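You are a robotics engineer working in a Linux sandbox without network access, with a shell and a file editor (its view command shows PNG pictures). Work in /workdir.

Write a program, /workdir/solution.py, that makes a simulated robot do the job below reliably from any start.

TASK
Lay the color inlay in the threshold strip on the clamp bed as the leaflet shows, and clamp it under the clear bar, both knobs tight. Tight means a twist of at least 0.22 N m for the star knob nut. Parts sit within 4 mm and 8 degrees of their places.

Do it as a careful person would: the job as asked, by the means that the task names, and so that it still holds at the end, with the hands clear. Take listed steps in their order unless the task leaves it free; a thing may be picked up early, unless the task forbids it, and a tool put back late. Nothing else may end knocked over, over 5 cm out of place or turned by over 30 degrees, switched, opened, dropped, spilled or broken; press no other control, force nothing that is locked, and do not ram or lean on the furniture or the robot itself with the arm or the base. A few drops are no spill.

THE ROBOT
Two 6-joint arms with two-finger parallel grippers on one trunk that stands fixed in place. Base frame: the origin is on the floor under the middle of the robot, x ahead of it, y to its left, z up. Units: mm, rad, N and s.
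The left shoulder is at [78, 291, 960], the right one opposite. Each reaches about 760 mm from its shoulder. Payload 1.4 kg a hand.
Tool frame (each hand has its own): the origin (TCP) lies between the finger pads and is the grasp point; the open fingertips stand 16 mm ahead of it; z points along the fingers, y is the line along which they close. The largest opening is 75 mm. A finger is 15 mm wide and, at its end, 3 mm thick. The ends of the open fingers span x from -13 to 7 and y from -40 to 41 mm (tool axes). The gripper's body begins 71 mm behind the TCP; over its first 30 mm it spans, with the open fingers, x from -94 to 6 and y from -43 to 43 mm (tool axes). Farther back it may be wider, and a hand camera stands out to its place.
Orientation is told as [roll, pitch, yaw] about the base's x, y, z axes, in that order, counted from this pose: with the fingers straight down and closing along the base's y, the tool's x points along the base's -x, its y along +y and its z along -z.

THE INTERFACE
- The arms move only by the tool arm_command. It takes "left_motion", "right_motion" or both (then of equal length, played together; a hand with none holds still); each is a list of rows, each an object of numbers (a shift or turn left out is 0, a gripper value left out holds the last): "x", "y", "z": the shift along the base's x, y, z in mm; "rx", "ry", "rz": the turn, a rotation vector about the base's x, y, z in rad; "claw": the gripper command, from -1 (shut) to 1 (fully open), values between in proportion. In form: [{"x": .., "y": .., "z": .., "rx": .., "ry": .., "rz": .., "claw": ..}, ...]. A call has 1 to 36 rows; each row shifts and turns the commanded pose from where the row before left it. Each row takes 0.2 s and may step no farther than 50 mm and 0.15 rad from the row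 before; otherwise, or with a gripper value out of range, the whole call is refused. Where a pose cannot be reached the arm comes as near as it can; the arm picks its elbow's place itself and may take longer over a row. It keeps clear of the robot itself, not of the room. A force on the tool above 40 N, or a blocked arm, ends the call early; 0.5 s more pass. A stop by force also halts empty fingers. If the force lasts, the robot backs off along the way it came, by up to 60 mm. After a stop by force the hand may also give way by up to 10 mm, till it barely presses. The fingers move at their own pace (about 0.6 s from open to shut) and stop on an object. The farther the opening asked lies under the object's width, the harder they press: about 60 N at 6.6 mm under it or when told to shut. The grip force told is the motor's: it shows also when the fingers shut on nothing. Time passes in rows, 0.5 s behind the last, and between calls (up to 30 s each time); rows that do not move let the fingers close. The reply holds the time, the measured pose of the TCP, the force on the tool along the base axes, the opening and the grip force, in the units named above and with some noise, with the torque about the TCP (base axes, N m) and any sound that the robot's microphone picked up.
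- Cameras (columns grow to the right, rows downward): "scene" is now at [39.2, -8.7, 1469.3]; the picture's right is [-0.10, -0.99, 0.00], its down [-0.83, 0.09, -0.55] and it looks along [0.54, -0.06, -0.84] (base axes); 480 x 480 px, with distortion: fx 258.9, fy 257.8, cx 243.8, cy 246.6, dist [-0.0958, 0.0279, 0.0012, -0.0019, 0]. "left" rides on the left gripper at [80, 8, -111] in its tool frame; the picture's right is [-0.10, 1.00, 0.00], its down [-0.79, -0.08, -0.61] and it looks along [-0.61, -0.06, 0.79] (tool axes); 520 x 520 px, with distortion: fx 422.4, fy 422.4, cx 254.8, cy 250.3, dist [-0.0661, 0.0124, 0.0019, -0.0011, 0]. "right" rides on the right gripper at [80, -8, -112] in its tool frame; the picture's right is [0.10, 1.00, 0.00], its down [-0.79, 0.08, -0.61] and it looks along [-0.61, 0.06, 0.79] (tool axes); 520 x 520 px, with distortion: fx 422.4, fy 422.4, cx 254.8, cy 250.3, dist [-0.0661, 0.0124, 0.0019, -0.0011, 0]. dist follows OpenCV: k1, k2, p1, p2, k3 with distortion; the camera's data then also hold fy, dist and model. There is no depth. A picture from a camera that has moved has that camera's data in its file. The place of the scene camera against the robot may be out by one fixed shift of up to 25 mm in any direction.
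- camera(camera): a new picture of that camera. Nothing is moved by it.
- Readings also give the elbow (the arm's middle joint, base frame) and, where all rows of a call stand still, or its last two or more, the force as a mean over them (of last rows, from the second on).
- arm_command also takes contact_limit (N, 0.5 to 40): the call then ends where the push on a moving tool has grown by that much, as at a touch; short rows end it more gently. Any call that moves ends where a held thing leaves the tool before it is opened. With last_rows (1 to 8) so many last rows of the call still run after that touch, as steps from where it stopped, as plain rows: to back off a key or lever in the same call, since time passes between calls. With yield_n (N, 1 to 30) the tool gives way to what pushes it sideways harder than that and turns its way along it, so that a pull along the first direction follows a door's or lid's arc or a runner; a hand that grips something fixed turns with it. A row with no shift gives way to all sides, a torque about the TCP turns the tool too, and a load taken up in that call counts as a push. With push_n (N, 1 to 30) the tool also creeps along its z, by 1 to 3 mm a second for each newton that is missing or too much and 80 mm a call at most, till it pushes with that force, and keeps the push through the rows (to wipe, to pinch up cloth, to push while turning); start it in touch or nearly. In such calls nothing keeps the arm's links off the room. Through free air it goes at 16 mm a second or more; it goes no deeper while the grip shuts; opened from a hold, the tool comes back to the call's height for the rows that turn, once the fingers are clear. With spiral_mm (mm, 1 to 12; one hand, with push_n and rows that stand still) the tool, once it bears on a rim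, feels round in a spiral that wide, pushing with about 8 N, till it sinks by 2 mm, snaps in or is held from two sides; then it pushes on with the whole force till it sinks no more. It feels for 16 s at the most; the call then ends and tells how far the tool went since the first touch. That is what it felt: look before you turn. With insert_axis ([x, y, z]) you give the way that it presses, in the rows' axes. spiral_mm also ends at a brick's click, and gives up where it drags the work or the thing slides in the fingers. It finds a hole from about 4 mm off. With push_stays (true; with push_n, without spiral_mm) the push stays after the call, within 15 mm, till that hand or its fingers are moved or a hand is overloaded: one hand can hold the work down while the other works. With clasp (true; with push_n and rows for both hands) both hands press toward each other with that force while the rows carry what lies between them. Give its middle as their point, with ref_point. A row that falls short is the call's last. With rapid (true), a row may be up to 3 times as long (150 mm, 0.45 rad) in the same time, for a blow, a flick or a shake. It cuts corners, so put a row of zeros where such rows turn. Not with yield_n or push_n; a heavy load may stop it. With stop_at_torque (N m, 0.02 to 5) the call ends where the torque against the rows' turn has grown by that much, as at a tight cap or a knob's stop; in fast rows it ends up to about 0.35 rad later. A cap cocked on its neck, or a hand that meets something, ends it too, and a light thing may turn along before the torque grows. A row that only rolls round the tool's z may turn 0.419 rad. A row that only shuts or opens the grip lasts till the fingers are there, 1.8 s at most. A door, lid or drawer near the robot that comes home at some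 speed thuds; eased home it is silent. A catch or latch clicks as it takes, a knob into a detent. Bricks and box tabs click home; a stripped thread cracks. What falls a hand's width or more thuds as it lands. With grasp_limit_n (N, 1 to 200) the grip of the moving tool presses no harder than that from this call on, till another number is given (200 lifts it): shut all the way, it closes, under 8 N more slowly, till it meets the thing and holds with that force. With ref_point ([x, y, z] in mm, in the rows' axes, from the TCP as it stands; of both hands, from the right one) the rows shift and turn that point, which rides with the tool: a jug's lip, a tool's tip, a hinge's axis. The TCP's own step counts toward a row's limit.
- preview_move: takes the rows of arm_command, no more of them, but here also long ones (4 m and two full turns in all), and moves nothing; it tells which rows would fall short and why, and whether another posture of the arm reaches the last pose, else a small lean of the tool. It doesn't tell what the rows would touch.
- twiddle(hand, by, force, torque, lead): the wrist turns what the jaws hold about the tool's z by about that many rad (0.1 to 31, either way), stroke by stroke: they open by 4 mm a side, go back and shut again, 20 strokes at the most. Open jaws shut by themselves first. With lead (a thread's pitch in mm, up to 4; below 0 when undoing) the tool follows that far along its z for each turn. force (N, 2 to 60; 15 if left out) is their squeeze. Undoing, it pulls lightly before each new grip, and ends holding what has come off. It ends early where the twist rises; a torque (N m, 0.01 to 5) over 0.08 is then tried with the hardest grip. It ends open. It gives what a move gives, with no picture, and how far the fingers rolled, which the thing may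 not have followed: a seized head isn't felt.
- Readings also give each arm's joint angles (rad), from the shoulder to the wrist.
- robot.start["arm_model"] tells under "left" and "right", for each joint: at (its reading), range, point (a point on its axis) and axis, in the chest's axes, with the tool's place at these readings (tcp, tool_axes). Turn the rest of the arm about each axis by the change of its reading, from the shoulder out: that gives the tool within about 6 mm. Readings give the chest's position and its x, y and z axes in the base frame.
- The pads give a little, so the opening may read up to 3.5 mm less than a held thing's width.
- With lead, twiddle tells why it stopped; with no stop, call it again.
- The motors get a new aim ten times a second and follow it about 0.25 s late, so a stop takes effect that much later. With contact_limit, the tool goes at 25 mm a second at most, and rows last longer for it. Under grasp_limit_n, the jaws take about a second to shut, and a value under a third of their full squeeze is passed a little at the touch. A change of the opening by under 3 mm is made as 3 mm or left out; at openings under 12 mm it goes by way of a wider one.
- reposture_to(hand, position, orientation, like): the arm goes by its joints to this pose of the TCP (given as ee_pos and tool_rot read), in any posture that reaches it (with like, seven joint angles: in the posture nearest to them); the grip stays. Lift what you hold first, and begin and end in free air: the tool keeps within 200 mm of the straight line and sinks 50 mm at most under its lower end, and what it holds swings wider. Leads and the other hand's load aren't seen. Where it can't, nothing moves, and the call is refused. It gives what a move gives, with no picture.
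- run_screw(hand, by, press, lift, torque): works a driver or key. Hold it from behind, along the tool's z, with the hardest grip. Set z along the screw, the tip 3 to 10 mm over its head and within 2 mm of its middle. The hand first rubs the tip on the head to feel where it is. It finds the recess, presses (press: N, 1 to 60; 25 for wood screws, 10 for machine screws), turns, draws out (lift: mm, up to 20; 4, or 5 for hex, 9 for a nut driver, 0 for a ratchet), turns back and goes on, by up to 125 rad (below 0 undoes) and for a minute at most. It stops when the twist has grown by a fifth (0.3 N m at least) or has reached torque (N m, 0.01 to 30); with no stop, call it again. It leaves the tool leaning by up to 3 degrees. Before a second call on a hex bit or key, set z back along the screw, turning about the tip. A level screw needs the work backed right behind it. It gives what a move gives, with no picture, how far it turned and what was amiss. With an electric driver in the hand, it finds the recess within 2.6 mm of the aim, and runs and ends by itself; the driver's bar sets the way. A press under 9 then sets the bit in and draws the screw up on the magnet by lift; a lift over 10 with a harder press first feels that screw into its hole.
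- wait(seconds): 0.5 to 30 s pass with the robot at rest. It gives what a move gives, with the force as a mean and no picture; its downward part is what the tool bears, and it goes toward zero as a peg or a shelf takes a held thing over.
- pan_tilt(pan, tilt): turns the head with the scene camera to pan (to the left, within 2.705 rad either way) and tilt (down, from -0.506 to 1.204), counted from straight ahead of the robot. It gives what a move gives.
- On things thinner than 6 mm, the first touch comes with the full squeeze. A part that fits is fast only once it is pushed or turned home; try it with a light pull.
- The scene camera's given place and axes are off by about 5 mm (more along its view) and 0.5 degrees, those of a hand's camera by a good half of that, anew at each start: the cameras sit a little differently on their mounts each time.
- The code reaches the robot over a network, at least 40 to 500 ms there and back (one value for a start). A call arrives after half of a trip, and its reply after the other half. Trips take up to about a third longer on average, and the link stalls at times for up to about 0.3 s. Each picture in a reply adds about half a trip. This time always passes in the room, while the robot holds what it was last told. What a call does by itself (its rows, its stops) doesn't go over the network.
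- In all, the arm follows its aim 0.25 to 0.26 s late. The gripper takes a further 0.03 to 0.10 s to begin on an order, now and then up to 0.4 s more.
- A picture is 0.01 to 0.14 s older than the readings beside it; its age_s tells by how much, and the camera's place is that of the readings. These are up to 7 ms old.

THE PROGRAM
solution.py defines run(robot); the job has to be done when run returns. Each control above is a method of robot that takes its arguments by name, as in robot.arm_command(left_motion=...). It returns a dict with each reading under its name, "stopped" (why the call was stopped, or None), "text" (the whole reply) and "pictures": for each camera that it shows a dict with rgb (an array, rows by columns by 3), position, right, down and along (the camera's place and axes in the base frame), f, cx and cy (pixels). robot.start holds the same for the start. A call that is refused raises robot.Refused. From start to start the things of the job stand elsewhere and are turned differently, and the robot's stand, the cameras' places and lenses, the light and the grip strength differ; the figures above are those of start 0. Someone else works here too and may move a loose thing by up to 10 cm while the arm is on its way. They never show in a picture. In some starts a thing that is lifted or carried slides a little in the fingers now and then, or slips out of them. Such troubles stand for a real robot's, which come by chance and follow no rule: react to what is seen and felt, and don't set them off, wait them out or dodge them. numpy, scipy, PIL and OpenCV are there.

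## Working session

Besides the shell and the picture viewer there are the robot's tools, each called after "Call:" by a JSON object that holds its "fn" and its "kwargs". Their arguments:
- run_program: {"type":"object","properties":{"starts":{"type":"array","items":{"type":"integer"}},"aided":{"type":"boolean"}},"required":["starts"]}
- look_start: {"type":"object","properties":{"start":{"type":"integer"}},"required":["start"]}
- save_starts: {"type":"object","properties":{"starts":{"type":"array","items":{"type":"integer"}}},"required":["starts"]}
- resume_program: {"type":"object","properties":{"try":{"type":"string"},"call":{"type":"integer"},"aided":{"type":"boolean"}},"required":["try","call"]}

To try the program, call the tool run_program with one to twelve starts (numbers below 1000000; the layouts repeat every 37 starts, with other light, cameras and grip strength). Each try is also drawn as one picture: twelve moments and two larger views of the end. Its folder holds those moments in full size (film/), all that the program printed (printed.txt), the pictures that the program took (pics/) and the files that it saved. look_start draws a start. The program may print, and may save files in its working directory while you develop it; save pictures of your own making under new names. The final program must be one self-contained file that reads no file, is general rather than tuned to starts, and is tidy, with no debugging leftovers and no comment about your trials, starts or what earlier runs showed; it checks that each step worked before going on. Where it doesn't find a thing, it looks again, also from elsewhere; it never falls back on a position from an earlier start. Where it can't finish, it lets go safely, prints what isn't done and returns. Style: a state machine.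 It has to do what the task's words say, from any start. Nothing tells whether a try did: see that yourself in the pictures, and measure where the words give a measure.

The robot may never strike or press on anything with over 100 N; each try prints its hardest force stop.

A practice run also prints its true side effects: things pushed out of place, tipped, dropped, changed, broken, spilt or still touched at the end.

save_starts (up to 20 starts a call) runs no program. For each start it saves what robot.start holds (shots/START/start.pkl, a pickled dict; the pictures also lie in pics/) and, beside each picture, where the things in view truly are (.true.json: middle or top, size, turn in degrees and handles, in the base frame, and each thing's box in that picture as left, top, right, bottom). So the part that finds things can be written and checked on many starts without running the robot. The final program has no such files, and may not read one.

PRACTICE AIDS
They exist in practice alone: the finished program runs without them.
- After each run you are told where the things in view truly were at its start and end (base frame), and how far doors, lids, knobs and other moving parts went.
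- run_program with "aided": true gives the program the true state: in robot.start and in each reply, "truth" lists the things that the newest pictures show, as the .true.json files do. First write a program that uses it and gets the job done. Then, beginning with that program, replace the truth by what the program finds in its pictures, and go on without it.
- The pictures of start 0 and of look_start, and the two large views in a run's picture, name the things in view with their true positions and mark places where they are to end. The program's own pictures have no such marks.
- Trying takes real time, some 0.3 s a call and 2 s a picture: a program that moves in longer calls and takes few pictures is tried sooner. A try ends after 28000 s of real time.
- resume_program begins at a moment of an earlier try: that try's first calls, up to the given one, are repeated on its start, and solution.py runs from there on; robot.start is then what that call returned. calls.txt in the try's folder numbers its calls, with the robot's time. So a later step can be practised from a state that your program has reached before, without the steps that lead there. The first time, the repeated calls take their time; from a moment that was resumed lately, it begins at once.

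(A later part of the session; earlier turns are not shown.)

```bash
cd /workdir && cat bak/07/82_clasp.py
```

```text
# ----------------------------------------------------------------- the bar behind the bed

def leftward(bar):
    """The bar's pose with its x to the left, so that its y points toward the robot."""
    return bar.T if bar.T[1, 0] > 0 else bar.T @ HALF_TURN


def find_again(bench, bar, arms):
    """Makes sure with the hands' cameras that the bar is where it was, and measures it anew."""
    T = refit_slab([bench.look(arm) for arm in arms], BAR, bar.T, bench.covers([bar]), 14, 0.45)
    bar.forget()
    if T is None:
        raise Setback("the bar is not where it was")
    bar.T = T


class Tow:
    """One stroke of shut fingers that brings the bar to where it is easier to take.

    Hooked over its far edge, they draw it near and in line with the bed. Once it is, they push it
    by its end toward the middle between the arms. At its near end they merely swivel it, which is
    done only if it is needed to get any grip at all. Where earlier strokes have jammed is avoided.
    """

    HOOK = 12.0

    def __init__(self, bench, bar, needed, jams):
        self.bench, self.bar, self.cost, self.start, self.jams = bench, bar, np.inf, leftward(bar), jams
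        self.hooks = (-120, -90) * bool(needed) + (-45, 0, 40, 80, 120)
        yaws, rolls = degrees(-180, 165, 15), degrees(0, 70, 5)
        R = attitude(yaws[:, None], 0.0, rolls)
        for (first, last, force, extra), arm in itertools.product(self.strokes(), bench.arms):
            ends = [pose(point - FINGER_LENGTH * R[..., 2], R) for point in (first, last)]
            costs = [posture_cost(arm, poses) + 3 * rolls for poses in ends]
            for cost, poses, obstacles in zip(costs, ends, (bench.obstacles(), bench.obstacles([bar]))):
                if (can := np.isfinite(cost)).any():
                    cost[can] += room_cost(hand_room(arm, shifted(poses[can], 3 * UP), 0, obstacles))
            total = costs[0].min(axis=1) + costs[1].min(axis=1) + extra
            total += 8 * sum(np.linalg.norm(jam - first) < 45 for jam in jams)
            if total.min() < self.cost:
                yaw, self.cost, self.arm, self.force = total.argmin(), total.min(), arm, force
                self.first, self.last = (poses[yaw, cost[yaw].argmin()] for poses, cost in zip(ends, costs))
        log("tow", self.cost, *([self.arm.name, describe(self.first), self.first[:3, 3], describe(self.last), self.last[:3, 3]] if np.isfinite(self.cost) else []))  #dbg

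    def strokes(self):
        """Where the fingertips might start and end, with which force, and how much less that would be worth.

        Strokes that tip the bar over the board's edge are kept short, lest its raised end ride up on the bed.
        """
        T, (length, width, height) = self.start, BAR_SIZE
        left, right = apply(T, np.outer((1, -1), (length / 2, 0, 0)))[:, 0]
        on_table = T[2, 3] < TABLE + 2
        line = BOARD_HIGH[0] + width / 2 if on_table else np.clip(min(left, right), 80, 112)
        if max(left, right) > line + 25:
            for along in self.hooks:
                first = apply(T, (along * np.sign(left - right), -width / 2 - self.HOOK, height - 1))
                last = np.array([line + width / 2 + self.HOOK, first[1], TABLE * on_table + height - 1])
                if first[0] > BOARD_HIGH[0] + width / 2 and not on_table:
                    last[0] = max(last[0], first[0] - max(min(left, right) - 80, 20))
                if first[0] > last[0] + 12:
                    yield first, last, -2.5 * UP, 5 * (along <= 0) + abs(along - 70) / 60
            return
        aside = np.mean([apply(arm.model.base, shoulder(arm.side))[1] for arm in self.bench.arms]) - T[1, 3]
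        slides = np.sign(aside) * np.arange(10, min(abs(aside), 150), 10)
        room = clearance(T @ pose(np.outer(slides, (1, 0, 0))), BAR.surface, self.bench.bodies([self.bar])) if len(slides) else []
        for slide in slides[np.cumprod(np.greater(room, 5)) > 0][3:][::-3]:
            first = apply(T, (-np.sign(slide) * (length / 2 + 14), 0, 6))
            yield first, first + (slide + 7 * np.sign(slide)) * T[:3, 0], -0.3 * UP, -abs(slide) / 20

    def draw(self):
        bench, arm, bar = self.bench, self.arm, self.bar
        bench.use(arm)
        bench.travel(arm, raised(self.first, 60), FULL_OPENING)
        find_again(bench, bar, [arm])
        first = shifted(self.first, bar.T[:3, 3] - self.start[:3, 3])
        arm.set_opening(0, 30)
        arm.settle(shifted(first, 12 * UP), 1.5)
        arm.press(first, self.force)
        bar.forget()
        stroke = offset(self.last, first)
        way, length = unit(stroke[:3] * (1, 1, 0)), np.linalg.norm(stroke[:2])
        most_lag = 7 + 15 * abs(way[1])
        for T in nudged(first, np.outer(np.linspace(0, 1, 2 + int(1.3 * length / most_lag))[1:], stroke)):
            if arm.press(T, self.force, 4)[:3] @ way < -most_lag:
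                self.jams.append(apply(arm.tool, FINGER_LENGTH * UP))
                break
        log("  towed", show(offset(arm.tool, self.last)), self.jams)  #dbg
        arm.relax()
        arm.move(shifted(arm.tool, 50 * UP - 6 * way), 8)


class Clasp:
    """Brings the bar to the board's front, pressed end to end between the shut fingers of both hands.

    It serves where the bar lies too far off for one hand to close across it. The hands lean out to
    get there and may come more upright on the way back, so that the bar lands on an edge and settles.
    """

    FORCE, GAP, HIGH = 7.0, 9.0, STUD_TOP + 32

    def __init__(self, bench, planner):
        self.bench, self.bar = bench, planner.thing
        self.roll = math.atan2(*leftward(self.bar)[2, 1:3])
        self.cost, options = np.inf, [self.holds_at_rest(arm) for arm in bench.arms]
        places = planner.stage_places()[:, 6] + abs(np.array(STAGE)[:, 1] - self.bar.middle[1] / 2) / 90
        for place, roll in itertools.product(cheapest(places, 7), np.minimum(self.roll + degrees(0, 36, 12), 0.85)):
            landing = pose(STAGE[place] + (6 + 15 * abs(math.sin(roll))) * UP, rot_y(roll) @ rot_z(math.pi / 2)) @ pose(-BAR.middle)
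            costs = [cost + self.cost_along(arm, self.way(landing)[3:], holds, -1) for arm, (holds, cost) in zip(bench.arms, options)]
            cost = max(cost.min() for cost in costs) + 2 * abs(roll) + places[place] - places.min()
            if cost < self.cost:
                self.cost, self.landing = cost, landing
                self.holds = [holds[cost.argmin()] for (holds, _), cost in zip(options, costs)]
        log("clasp", self.cost, *([self.landing[:3, 3], np.degrees(tilt(self.landing)), [describe(h) for h in self.holds]] if np.isfinite(self.cost) else []))  #dbg

    def way(self, landing):
        """The bar's poses: at rest, just lifted, high up, over the bed, high in front, landed."""
        start = leftward(self.bar)
        level = pose(start[:3, 3], rot_z(heading(start)) @ rot_x(self.roll))
        high, front = (shifted(T, (self.HIGH - T[2, 3]) * UP) for T in (level, landing))
        return np.array([start, shifted(start, 25 * UP), high, nudged(high, offset(front, high) / 2), front, landing])

    def cost_along(self, arm, way, holds, low):
        """For each hold: the worst posture on the way, and how cramped it is at the way's low pose."""
        poses = way[:, None] @ holds
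        cost = posture_cost(arm, poses).max(axis=0)
        if (can := np.isfinite(cost)).any():
            for gap in (0, self.GAP):
                cost[can] += room_cost(hand_room(arm, poses[low, can] @ pose((-gap, 0, 0)), 0, self.bench.obstacles([self.bar]))) / 4
        return cost

    def holds_at_rest(self, arm):
        """Poses, in the bar's frame, at which a hand lays its fingers' edges flat against its end; and their costs."""
        R = attitude(0.0, 0.0, degrees(-65, 65, 2.5))
        at = (BAR_SIZE[0] / 2 + FINGER_EDGE, 0, 2) - fingertips(R, BAR_SIZE[2] - 2) * (0, 1, 1)
        holds = pose(R=rot_z(math.pi * (arm.side > 0))) @ pose(at, R)
        return holds, self.cost_along(arm, self.way(np.eye(4))[:3], holds, 0)

    def beside(self, T, hold, height):
        return raised(T @ hold @ pose((-self.GAP, 0, 0)), height)

    def lead(self, start, end, forces=(FORCE, FORCE), gaps=(0, 0)):
        """Leads both hands with the bar from one pose to another, while their force and their gap to its ends change.

        Returns the bar's middle, and whether the hands are as far apart as the bar is long.
        """
        shares = np.r_[0, eased(max(10, int(distance(end, start)[0] / 9)))]
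        poses = nudged(start, np.outer(shares, offset(end, start)))
        force, gap = between(*np.transpose([forces, gaps]), shares).T
        parts = {}
        for arm, hold in zip(self.bench.arms, self.holds):
            inward = arm.side * poses[:, :3, 0]
            parts[arm] = arm.way_along(shifted(poses @ hold, -gap[:, None] * inward), force[:, None] * inward)
        play(parts, 2)
        left, right = (apply(arm.tool @ inverse(hold), BAR.middle) for arm, hold in zip(self.bench.arms, self.holds))
        log("  clasp", *[show(offset(arm.tool, end @ hold)) for arm, hold in zip(self.bench.arms, self.holds)])  #dbg
        return (left + right) / 2, (left - right) @ end[:3, 0] > -3 * self.FORCE

    def carry(self):
        bench, bar = self.bench, self.bar
        for arm, hold in zip(bench.arms, self.holds):
            bench.travel(arm, self.beside(leftward(bar), hold, 60), FULL_OPENING)
        find_again(bench, bar, bench.arms)
        for arm, hold in zip(bench.arms, self.holds):
            arm.set_opening(0, 30)
            arm.settle(self.beside(leftward(bar), hold, 22), 2.0)
            arm.press(self.beside(leftward(bar), hold, 0))
        find_again(bench, bar, bench.arms)
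        way = self.way(self.landing)
        bar.forget()
        self.lead(way[0], way[0], (0, self.FORCE), (self.GAP, 0))
        for start, end in zip(way, way[1:]):
            bar.last_place, held = self.lead(start, end)
            [peek(bench, arm) for arm in bench.arms[:1]]  #dbg
            if not held:
                break
        self.lead(end, end, (self.FORCE, 0), (0, self.GAP))
        for arm, hold in zip(bench.arms, self.holds):
            arm.move(self.beside(end, hold, 50), 8, FULL_OPENING)
        if not held:
            raise Setback("the bar slipped from between the hands")
```

```bash
cd /workdir && cat src/82_clasp.py | sed -n 1,140p; diff src/90_job.py bak/07/90_job.py; diff src/55_find.py bak/07/55_find.py
```

```text
# ----------------------------------------------------------------- the bar behind the bed

def leftward(bar):
    """The bar's pose with its x to the left, so that its y points toward the robot."""
    return bar.T if bar.T[1, 0] > 0 else bar.T @ HALF_TURN


def find_again(bench, bar, arms):
    """Makes sure with the hands' cameras that the bar is where it was, and measures it anew."""
    T = refit_slab([bench.look(arm) for arm in arms], BAR, bar.T, bench.covers([bar]), 14, 0.45)
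    bar.forget()
    if T is None:
        raise Setback("the bar is not where it was")
    bar.T = T


class Tow:
    """One stroke of shut fingers that bear on the bar and drag it to where it is easier to take.

    They draw it near and in line with the bed; once it is, also toward the middle between the arms.
    At its near end they merely swivel it, which is done only if it is needed to get any grip at all.
    The places where earlier strokes have failed are avoided.
    """

    FORCE, DRAG = 4.0, 1.4

    def __init__(self, bench, bar, needed, failures):
        self.bench, self.bar, self.cost, self.start, self.failures = bench, bar, np.inf, leftward(bar), failures
        self.spots = (-160, -125, -90) * bool(needed) + (-60, -30, 0, 40, 80, 120, 160)
        yaws, rolls = degrees(-180, 165, 15), degrees(0, 70, 5)
        R = attitude(yaws[:, None], 0.0, rolls)
        tips = fingertips(R.reshape(-1, 3, 3), 1.0).reshape(len(yaws), len(rolls), 3)
        for (first, last, extra), arm in itertools.product(self.strokes(), bench.arms):
            ends = [pose(point - tips, R) for point in (first, last)]
            costs = [posture_cost(arm, poses) + 3 * rolls for poses in ends]
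            for cost, poses in zip(costs, ends):
                if (can := np.isfinite(cost)).any():
                    cost[can] += room_cost(hand_room(arm, shifted(poses[can], 4 * UP), 0, bench.obstacles([bar])))
            total = costs[0].min(axis=1) + costs[1].min(axis=1) + extra
            total += 4 * sum(np.linalg.norm(failure - first) < 25 for failure in failures)
            if total.min() < self.cost:
                yaw, self.cost, self.arm, self.point = total.argmin(), total.min(), arm, first
                self.first, self.last = (poses[yaw, cost[yaw].argmin()] for poses, cost in zip(ends, costs))
        log("tow", self.cost, *([self.arm.name, describe(self.first), self.point, describe(self.last), self.last[:3, 3] - self.first[:3, 3]] if np.isfinite(self.cost) else []))  #dbg

    def strokes(self):
        """Where the fingertips might start and end, and how much less that would be worth.

        Strokes that tip the bar over the board's edge are kept short, lest its raised end ride up on the bed.
        """
        T, (length, width, height) = self.start, BAR_SIZE
        left, right = apply(T, np.outer((1, -1), (length / 2, 0, 0)))[:, 0]
        on_table = T[2, 3] < TABLE + 2
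        line = BOARD_HIGH[0] + width / 2 - 5 if on_table else np.clip(min(left, right), 80, 112)
        in_line = max(left, right) < line + 28
        aside = np.mean([apply(arm.model.base, shoulder(arm.side))[1] for arm in self.bench.arms]) - T[1, 3]
        slides = np.sign(aside) * np.arange(0, min(abs(aside), 150) * in_line + 1, 10)
        room = clearance(shifted(T, np.outer(slides, (0, 1, 0))), BAR.surface, self.bench.bodies([self.bar]))
        slides = slides[np.cumprod((room > 5) | (slides == 0)) > 0]
        for along, slide in itertools.product(self.spots, slides[::-4]):
            first = apply(T, (along * np.sign(left - right), 5, height))
            last = np.array([min(line - 5, first[0]), first[1] + slide, TABLE * on_table + height])
            if first[0] > BOARD_HIGH[0] and not on_table:
                last[0] = max(last[0], first[0] - max(min(left, right) - 80, 20))
            if first[0] - last[0] > 12 or abs(slide) > 35:
                yield first, last, abs(along - 40 * (not in_line)) / 30 - abs(slide) / 20

    def draw(self):
        bench, arm, bar = self.bench, self.arm, self.bar
        bench.use(arm)
        bench.travel(arm, raised(self.first, 60), FULL_OPENING)
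        find_again(bench, bar, [arm])
        spot = apply(inverse(self.start), self.point)
        point = apply(leftward(bar), spot)
        first = shifted(self.first, point - self.point)
        arm.set_opening(0, 30)
        arm.settle(shifted(first, 14 * UP), 1.5)
        arm.press(first, -self.FORCE * UP)
        bar.forget()
        stroke = offset(self.last, first)
        way, length = unit(stroke[:3] * (1, 1, 0)), np.linalg.norm(stroke[:2])
        for T in nudged(first, np.outer(np.linspace(0, 1, 2 + int(length / 10))[1:], stroke)):
            error = arm.press(T, self.DRAG * way - self.FORCE * UP, 4)[:3]
            if error @ way < -8 - 15 * abs(way[1]) or error[2] < -10:
                break
        log("  towed", show(offset(arm.tool, self.last)))  #dbg
        arm.relax()
        arm.move(shifted(arm.tool, 50 * UP), 8)
        bench.search([bar], bar.last_place)
        if bar.T is not None and np.linalg.norm(apply(leftward(bar), spot) - point) < length / 3:
            self.failures.append(point)


class Clasp:
    """Brings the bar to the board's front, pressed end to end between the shut fingers of both hands.

    It serves where the bar lies too far off for one hand to close across it. The hands lean out to
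    get there and may come more upright on the way back, so that the bar lands on an edge and settles.
    """

    FORCE, GAP, HIGH = 7.0, 9.0, STUD_TOP + 32

    def __init__(self, bench, planner):
        self.bench, self.bar = bench, planner.thing
        self.roll = math.atan2(*leftward(self.bar)[2, 1:3])
        self.cost, options = np.inf, [self.holds_at_rest(arm) for arm in bench.arms]
        places = planner.stage_places()[:, 6] + abs(np.array(STAGE)[:, 1] - self.bar.middle[1] / 2) / 90
        for place, roll in itertools.product(cheapest(places, 7), np.minimum(self.roll + degrees(0, 36, 12), 0.85)):
            landing = pose(STAGE[place] + (6 + 15 * abs(math.sin(roll))) * UP, rot_y(roll) @ rot_z(math.pi / 2)) @ pose(-BAR.middle)
            costs = [cost + self.cost_along(arm, self.way(landing)[3:], holds, -1) for arm, (holds, cost) in zip(bench.arms, options)]
            cost = max(cost.min() for cost in costs) + 2 * abs(roll) + places[place] - places.min()
            if cost < self.cost:
                self.cost, self.landing = cost, landing
                self.holds = [holds[cost.argmin()] for (holds, _), cost in zip(options, costs)]
        log("clasp", self.cost, *([self.landing[:3, 3], np.degrees(tilt(self.landing)), [describe(h) for h in self.holds]] if np.isfinite(self.cost) else []))  #dbg

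    def way(self, landing):
        """The bar's poses: at rest, just lifted, high up, over the bed, high in front, landed."""
        start = leftward(self.bar)
        level = pose(start[:3, 3], rot_z(heading(start)) @ rot_x(self.roll))
        high, front = (shifted(T, (self.HIGH - T[2, 3]) * UP) for T in (level, landing))
        return np.array([start, shifted(start, 25 * UP), high, nudged(high, offset(front, high) / 2), front, landing])

    def cost_along(self, arm, way, holds, low):
        """For each hold: the worst posture on the way, and how cramped it is at the way's low pose."""
        poses = way[:, None] @ holds
        cost = posture_cost(arm, poses).max(axis=0)
        if (can := np.isfinite(cost)).any():
            for gap in (0, self.GAP):
                cost[can] += room_cost(hand_room(arm, poses[low, can] @ pose((-gap, 0, 0)), 0, self.bench.obstacles([self.bar]))) / 4
        return cost

    def holds_at_rest(self, arm):
        """Poses, in the bar's frame, at which a hand lays its fingers' edges flat against its end; and their costs."""
        R = attitude(0.0, 0.0, degrees(-65, 65, 2.5))
        at = (BAR_SIZE[0] / 2 + FINGER_EDGE, 0, 2) - fingertips(R, BAR_SIZE[2] - 2) * (0, 1, 1)
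        holds = pose(R=rot_z(math.pi * (arm.side > 0))) @ pose(at, R)
        return holds, self.cost_along(arm, self.way(np.eye(4))[:3], holds, 0)
23c23
<         self.tows, self.failed_tows = 0, []
---
>         self.tows, self.jams = 0, []
125,126c125,126
<         if behind and min(grip_cost, clasp.cost) > EASY + 3 * len(self.failed_tows) and self.tows < MOST_TOWS:
<             tow = Tow(self.bench, self.thing, min(grip_cost, clasp.cost) > 16, self.failed_tows)
---
>         if behind and min(grip_cost, clasp.cost) > EASY + 3 * len(self.jams) and self.tows < MOST_TOWS:
>             tow = Tow(self.bench, self.thing, min(grip_cost, clasp.cost) > 16, self.jams)
305c305
<         for reaches, most_unrest in ((narrowing(reach), 13), ((3, 2, 2), 7)):
---
>         for reaches in (narrowing(reach), (3, 2, 2)):
308c308
<             if len(poses) == 0 or unrest(kind, poses).min() > most_unrest:
---
>             if len(poses) == 0 or unrest(kind, poses).min() > 7:
```

```bash
cd /workdir && cat src/00_head.py src/10_geom.py src/90_job.py
```

```text
"""Lays the colour inlay in the threshold strip and clamps it under the clear bar."""

import collections
import contextlib
import enum
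import functools
import itertools
import math

import cv2
import numpy as np
from scipy.optimize import least_squares
from scipy.spatial import ConvexHull
from scipy.spatial.transform import Rotation

# ----------------------------------------------------------------- geometry

UP = np.array([0.0, 0.0, 1.0])
FINGERS_DOWN = np.diag([-1.0, 1.0, -1.0])


def spin(axis, angle):
    """The rotation about axis 0, 1 or 2; an array of angles gives an array of rotations."""
    R = np.zeros(np.shape(angle) + (3, 3))
    i, j = (axis + 1) % 3, (axis + 2) % 3
    R[..., axis, axis] = 1
    R[..., i, i] = R[..., j, j] = np.cos(angle)
    R[..., j, i] = np.sin(angle)
    R[..., i, j] = -R[..., j, i]
    return R


def rot_x(angle):
    return spin(0, angle)


def rot_y(angle):
    return spin(1, angle)


def rot_z(angle):
    return spin(2, angle)


def rot_exp(v):
    v = np.asarray(v, float)
    angle = np.linalg.norm(v, axis=-1)[..., None, None]
    K = np.cross(np.eye(3), v[..., None, :])
    return np.eye(3) + np.sinc(angle / math.pi) * K + np.sinc(angle / math.tau) ** 2 / 2 * K @ K


def rot_log(R):
    return Rotation.from_matrix(R.reshape(-1, 3, 3)).as_rotvec().reshape(R.shape[:-1])


def unit(v):
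    v = np.asarray(v, float)
    return v / (np.linalg.norm(v, axis=-1, keepdims=True) + 1e-12)


def wrap(a, period=math.tau):
    return (a + period / 2) % period - period / 2


def pose(p=(0, 0, 0), R=np.eye(3)):
    T = np.zeros(np.broadcast_shapes(np.shape(p)[:-1], np.shape(R)[:-2]) + (4, 4))
    T[..., :3, 3], T[..., :3, :3], T[..., 3, 3] = p, R, 1
    return T


def inverse(T):
    R = np.swapaxes(T[..., :3, :3], -1, -2)
    return pose(-(R @ T[..., :3, 3:])[..., 0], R)


def apply(T, points):
    moved = np.asarray(points, float) @ np.swapaxes(T[..., :3, :3], -1, -2)
    return moved + (T[:3, 3] if T.ndim == 2 else T[..., None, :3, 3])


def shifted(T, d):
    return pose(T[..., :3, 3] + d, T[..., :3, :3])


def nudged(T, x):
    """T shifted by x[:3] and turned by x[3:] about its own origin, in the parent's axes."""
    return pose(T[..., :3, 3] + x[..., :3], rot_exp(x[..., 3:]) @ T[..., :3, :3])


def offset(T, origin):
    """The x for which nudged(origin, x) is T."""
    turn = rot_log(T[..., :3, :3] @ np.swapaxes(origin[..., :3, :3], -1, -2))
    return np.concatenate([T[..., :3, 3] - origin[..., :3, 3], turn], axis=-1)


def distance(A, B):
    x = offset(A, B)
    return np.linalg.norm(x[:3]), np.linalg.norm(x[3:])


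def heading(T):
    return math.atan2(T[1, 0], T[0, 0])


def tilt(T):
    return math.acos(np.clip(T[2, 2], -1, 1))


def attitude(yaw, lean=0.0, roll=0.0):
    """Hand turned by yaw, leaning about its closing axis, which roll takes out of level."""
    return rot_z(yaw) @ rot_x(roll) @ rot_y(lean) @ FINGERS_DOWN


def grid(*axes):
    """Every combination of the given values, as one flat array for each axis."""
    return [a.ravel() for a in np.meshgrid(*axes, indexing="ij")]


def degrees(first, last, step):
    return np.radians(np.arange(first, last + step / 2, step))


def in_batches(function, poses, size):
    """One number for each pose, worked out for so many poses at a time."""
    flat = poses.reshape(-1, 4, 4)
    return np.concatenate([function(some) for some in np.array_split(flat, 1 + len(flat) // size)]).reshape(poses.shape[:-2])


def lowest(R, points):
    """The height of the lowest of the points, turned by each of many rotations."""
    return functools.reduce(np.minimum, (R[..., 2, :] @ point for point in points[ConvexHull(points).vertices]))


def logistic(x):
    return 1 / (1 + np.exp(-np.clip(x, -30, 30)))


class Solid:
    """A convex body with points sampled along its edges, from a least radius outward."""

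    def __init__(self, corners, spacing=2.0, fillet=0.0, beyond=0.0):
        hull = ConvexHull(corners)
        self.corners = hull.points[hull.vertices]
        self.fillet = fillet
        planes = []
        for e in hull.equations:
            if not any(e[:3] @ p[:3] > 0.99999 for p in planes):
                planes.append(e)
        self.planes = np.array(planes)
        on = abs(self.corners @ self.planes[:, :3].T + self.planes[:, 3]) < 0.02
        rows = []
        for i, j in itertools.combinations(range(len(self.corners)), 2):
            faces = np.nonzero(on[i] & on[j])[0]
            if len(faces) == 2:
                a, d = self.corners[i], self.corners[j] - self.corners[i]
                count = max(1, int(np.linalg.norm(d) / spacing))
                normals = self.planes[faces, :3].ravel()
                rows += [np.r_[a + d * k / (count + 1), unit(d), normals, np.linalg.norm(d) / count]
                         for k in range(1, count + 1)]
        rows = np.array([row for row in rows if math.hypot(*row[:2]) >= beyond])
        self.points, self.tangents, self.face_a, self.face_b, self.lengths = np.split(rows, [3, 6, 9, 12], axis=1)

    def hollowed(self):
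        """Turns the edges into those of a recess of this shape, open at the top."""
        level = abs(self.tangents[:, 2]) < 0.5
        self.points, self.tangents, self.lengths = self.points[level], self.tangents[level], self.lengths[level]
        self.face_a = -(self.face_a + self.face_b)[level] * (1, 1, 0)
        self.face_b = 0 * self.face_a + UP
        return self

    def hides(self, eye, points, margin=0.0):
        """Whether the sight lines from eye to the points pass through the body (its own frame)."""
        grown = self.planes[:, 3] - self.fillet - margin
        start = self.planes[:, :3] @ eye + grown
        rate = (points - eye) @ self.planes[:, :3].T
        t = -start / np.where(abs(rate) < 1e-9, 1e-9, rate)
        enter = np.where(rate < 0, t, 0).max(axis=1)
        leave = np.where(rate >= 0, t, 1).min(axis=1)
        return enter < leave


def prism(outline, low, high):
    return [(x, y, z) for x, y in outline for z in (low, high)]


def box(length, width, low, high):
    return prism([(i * length / 2, j * width / 2) for i in (-1, 1) for j in (-1, 1)], low, high)


def lathe(profile, centre=(0, 0), sides=16):
    turns = np.arange(sides) * 2 * math.pi / sides
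    return [(centre[0] + r * math.cos(a), centre[1] + r * math.sin(a), z) for r, z in profile for a in turns]




# ----------------------------------------------------------------- the state machine

State = enum.Enum("State", "SURVEY CHOOSE ADJUST INSPECT FIND FETCH TAKE SHIFT LAY CHECK TIGHTEN RECOVER RETIRE DONE")
Step = collections.namedtuple("Step", "kind place")
STEPS = [Step(STRIP, 0), *(Step(piece, place) for piece in PIECES for place in (0, 1)),
         Step(BAR, 0), Step(KNOB, 0), Step(KNOB, 1)]
ROW = [Step(piece, 0) for piece in PIECES] + [Step(piece, 1) for piece in reversed(PIECES)]
MOST_SETBACKS, MOST_GRIPS, MOST_TOWS, MOST_SLIDES, EASY = 8, 14, 10, 5, 6.0


class Job:
    """Goes through the leaflet's steps; each state does its part and names the state to follow."""

    def __init__(self, robot):
        self.robot = robot
        self.bench = Bench(robot)
        self.worker = Worker(self.bench)
        self.done, self.surveyed, self.inspected, self.tight = {}, False, False, False
        self.step = self.thing = self.planner = self.arm = self.sliding = self.trouble = None
        self.setbacks, self.grips, self.slides = (collections.Counter() for _ in range(3))
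        self.tows, self.failed_tows = 0, []

    def run(self, state=State.SURVEY):
        while state is not State.DONE:
            snapshot(self, state)  #dbg
            log("STATE", state.name, self.step and (self.step.kind.name, self.step.place), CALLS())  #dbg
            try:
                state = getattr(self, state.name.lower())()
            except (Setback, self.robot.Refused, ValueError, IndexError, TypeError, RuntimeError) as trouble:
                self.trouble = trouble
                isinstance(trouble, Setback) or log("CRASH", __import__("traceback").format_exc())  #dbg
                log("SETBACK", trouble)  #dbg
                state = State.DONE if state is State.RETIRE else State.RECOVER
        left = [f"laying a {step.kind.name}" for step in STEPS if step not in self.done]
        left += [f"bringing a {piece.kind.name} to its place" for piece in self.bench.inlaid()
                 if abs(piece.gap - piece.kind.own_gap) > 4]
        left += ["tightening the knobs"] * (not self.tight)
        print(f"Not done: {', '.join(left)} ({self.trouble})." if left else "The inlay is laid and clamped.")

    def survey(self):
        self.bench.survey()
        self.surveyed = True
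        return State.CHOOSE

    def choose(self):
        """Takes up the first step that is not done, with the loose thing nearest to its place."""
        self.done = {step: thing for step, thing in self.done.items() if thing.laid}
        step = next((step for step in STEPS if step not in self.done), None)
        if step is None:
            self.step = None
            return State.TIGHTEN
        self.sliding = self.to_slide(step)
        if self.sliding and self.slides[step] < MOST_SLIDES:
            self.slides[step] += 1
            return State.ADJUST
        if step.kind is BAR and not self.inspected:
            return State.INSPECT
        goal = self.worker.place_of(*step)

        def remoteness(thing):
            place = thing.last_place if thing.T is None else thing.middle
            return 400 if place is None else abs(place[1] - 3 * goal[1, 3])

        if step != self.step:
            self.step = step
            self.thing = min((thing for thing in self.bench.all_of(step.kind) if not thing.laid), key=remoteness)
            self.planner = Planner(self.bench, self.thing, goal)
        return State.FIND

    def to_slide(self, step):
        """The laid piece that has to be slid before the step, with the gap that it is to have; or None.

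        A piece that goes in between two others needs all the groove's slack. Before the bar, that is shared out again.
        """
        wanted = dict.fromkeys(ROW[4:6], PIECES[-1].own_gap - 0.3) if step.kind is BAR else {}
        if step in ROW:
            k = ROW.index(step)
            wanted = {ROW[j]: SLACK * (ROW[j].place == (j < k)) for j in (k - 1, k + 1) if 0 <= j < len(ROW)}
        if not wanted or any(other not in self.done for other in wanted):
            return None
        piece, gap = max(((self.done[other], gap) for other, gap in wanted.items()), key=lambda pair: abs(pair[0].gap - pair[1]))
        return (piece, gap) if abs(max(piece.gap, 0) - gap) > 1.4 else None

    def adjust(self):
        piece, gap = self.sliding
        self.inspected = False
        if not self.worker.check_piece(self.worker.slide(piece, gap), piece):
            piece.forget()
            self.step = None
            raise Setback(f"the {piece.kind.name} has left its seat")
        return State.CHOOSE

    def inspect(self):
        """Looks the whole inlay over before it is covered; a piece that has left its seat is to be laid again."""
        for place in (0, 1):
            pieces = [self.done[Step(kind, place)] for kind in PIECES]
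            point = np.mean([piece.middle for piece in pieces], axis=0)
            view = self.bench.look_at(self.bench.nearest_arm(point), point, 230, 0.0, 0.4)
            if view is None:
                raise Setback("the inlay cannot be looked over")
            self.worker.fit_inlay(view)
            for piece in [piece for piece in pieces if not self.worker.shows_seated(piece, view)]:
                if not self.worker.piece_is_seated(piece, view):
                    piece.forget()
            if all(piece.laid for piece in pieces):
                pieces[-1].gap = max(piece.gap for piece in pieces)
        self.inspected = all(thing.laid for thing in self.done.values())
        self.step = None
        return State.CHOOSE

    def find(self):
        self.bench.search([self.thing], self.thing.last_place)
        if self.thing.T is None:
            raise Setback(f"a {self.thing.kind.name} cannot be found")
        return State.FETCH if self.thing.kind is BAR else State.TAKE

    def fetch(self):
        """One hand takes the bar where it lies, or both bring it to the front; from far behind the bed it is towed first."""
        plan, behind = self.planner.pick(), self.thing.middle[0] > 50
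        if plan and not behind:
            return State.TAKE
        grip_cost, clasp = plan.cost if plan else np.inf, Clasp(self.bench, self.planner)
        if behind and min(grip_cost, clasp.cost) > EASY + 3 * len(self.failed_tows) and self.tows < MOST_TOWS:
            tow = Tow(self.bench, self.thing, min(grip_cost, clasp.cost) > 16, self.failed_tows)
            if tow.cost < np.inf:
                self.tows += 1
                tow.draw()
                return State.FIND
        if grip_cost <= clasp.cost + 0.5:
            return State.TAKE
        clasp.carry()
        return State.FIND

    def take(self):
        self.grips[self.step] += 1
        self.arm = self.worker.take(self.planner)
        cost = self.planner.laying(self.arm, self.arm.in_hand[None])[0][0]
        log("  laying cost", cost)  #dbg
        return State.LAY if cost < (6 if self.grips[self.step] < 3 else np.inf) else State.SHIFT

    def shift(self):
        """The grip will not do for laying the thing: it is put down where a better one can be had."""
        if self.grips[self.step] > MOST_GRIPS:
            raise Setback(f"no grip will do for laying the {self.thing.kind.name}")
        self.worker.put_aside(self.arm, self.planner)
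        return State.FIND

    def lay(self):
        goal = self.planner.laying(self.arm, self.arm.in_hand[None])[1][0]
        if self.step.kind is STRIP:
            self.worker.lay_slab(self.arm, goal, 8)
        elif self.step.kind is BAR:
            self.worker.lay_slab(self.arm, goal, STUD_TOP - goal[2, 3])
        elif self.step.kind is KNOB:
            self.worker.start_knob(self.arm, goal)
        else:
            self.worker.lay_piece(self.arm, goal)
        return State.CHECK

    def check(self):
        if self.step.kind is STRIP:
            in_place = self.worker.fit_inlay(self.bench.look(self.arm)).share > 0.7
        elif self.step.kind is BAR:
            in_place = self.worker.bar_is_seated(self.thing)
        elif self.step.kind is KNOB:
            in_place = self.worker.knob_is_on(self.bench.look(self.arm), self.thing)
        else:
            self.thing.seat, self.thing.laid = self.step.kind.seats[self.step.place], True
            in_place = self.worker.check_piece(self.arm, self.thing)
        if not in_place:
            if self.step.kind is not BAR:
                self.thing.forget()
            raise Setback(f"the {self.thing.kind.name} does not lie in its place")
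        self.thing.laid, self.done[self.step] = True, self.thing
        return State.CHOOSE

    def tighten(self):
        """Takes the knobs in turn. The first to bear levers the bar up against the other, so it is eased again."""
        left, right = (Screw(self.bench, self.done[Step(KNOB, place)]) for place in (0, 1))
        if left.level > Screw.NEARLY_DOWN:
            left.turn_down(Screw.NEARLY_DOWN, Screw.SNUG)
        for screw, torque, back in ((right, Screw.SNUG, STROKE), (left, Screw.FIRM, 0), (right, Screw.FIRM, 0),
                                    (left, Screw.FIRM, 0)):
            if not screw.turn_down(Screw.LOWEST, torque, back):
                screw.knob.laid = False
                raise Setback("a knob turns without getting tight")
        self.tight = True
        return State.RETIRE

    def recover(self):
        """Empties the hands and has another go at the step, unless it has failed too often."""
        self.setbacks[self.step] += 1
        if self.setbacks[self.step] > MOST_SETBACKS + 2:
            return State.RETIRE
        for arm in sorted(self.bench.arms, key=lambda arm: bool(arm.held)) if self.surveyed else ():
            self.worker.back_off(arm)
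            if arm.held:
                self.worker.put_aside(arm, self.planner)
                self.inspected &= self.step.kind is not BAR
        if self.setbacks[self.step] > MOST_SETBACKS:
            return State.RETIRE
        return State.CHOOSE if self.surveyed else State.SURVEY

    def retire(self):
        for arm in self.bench.arms:
            if arm.held:
                self.worker.set_down(arm)
        for arm in self.bench.arms:
            self.bench.park(arm)
        return State.DONE


def run(robot):
    Job(robot).run()
```

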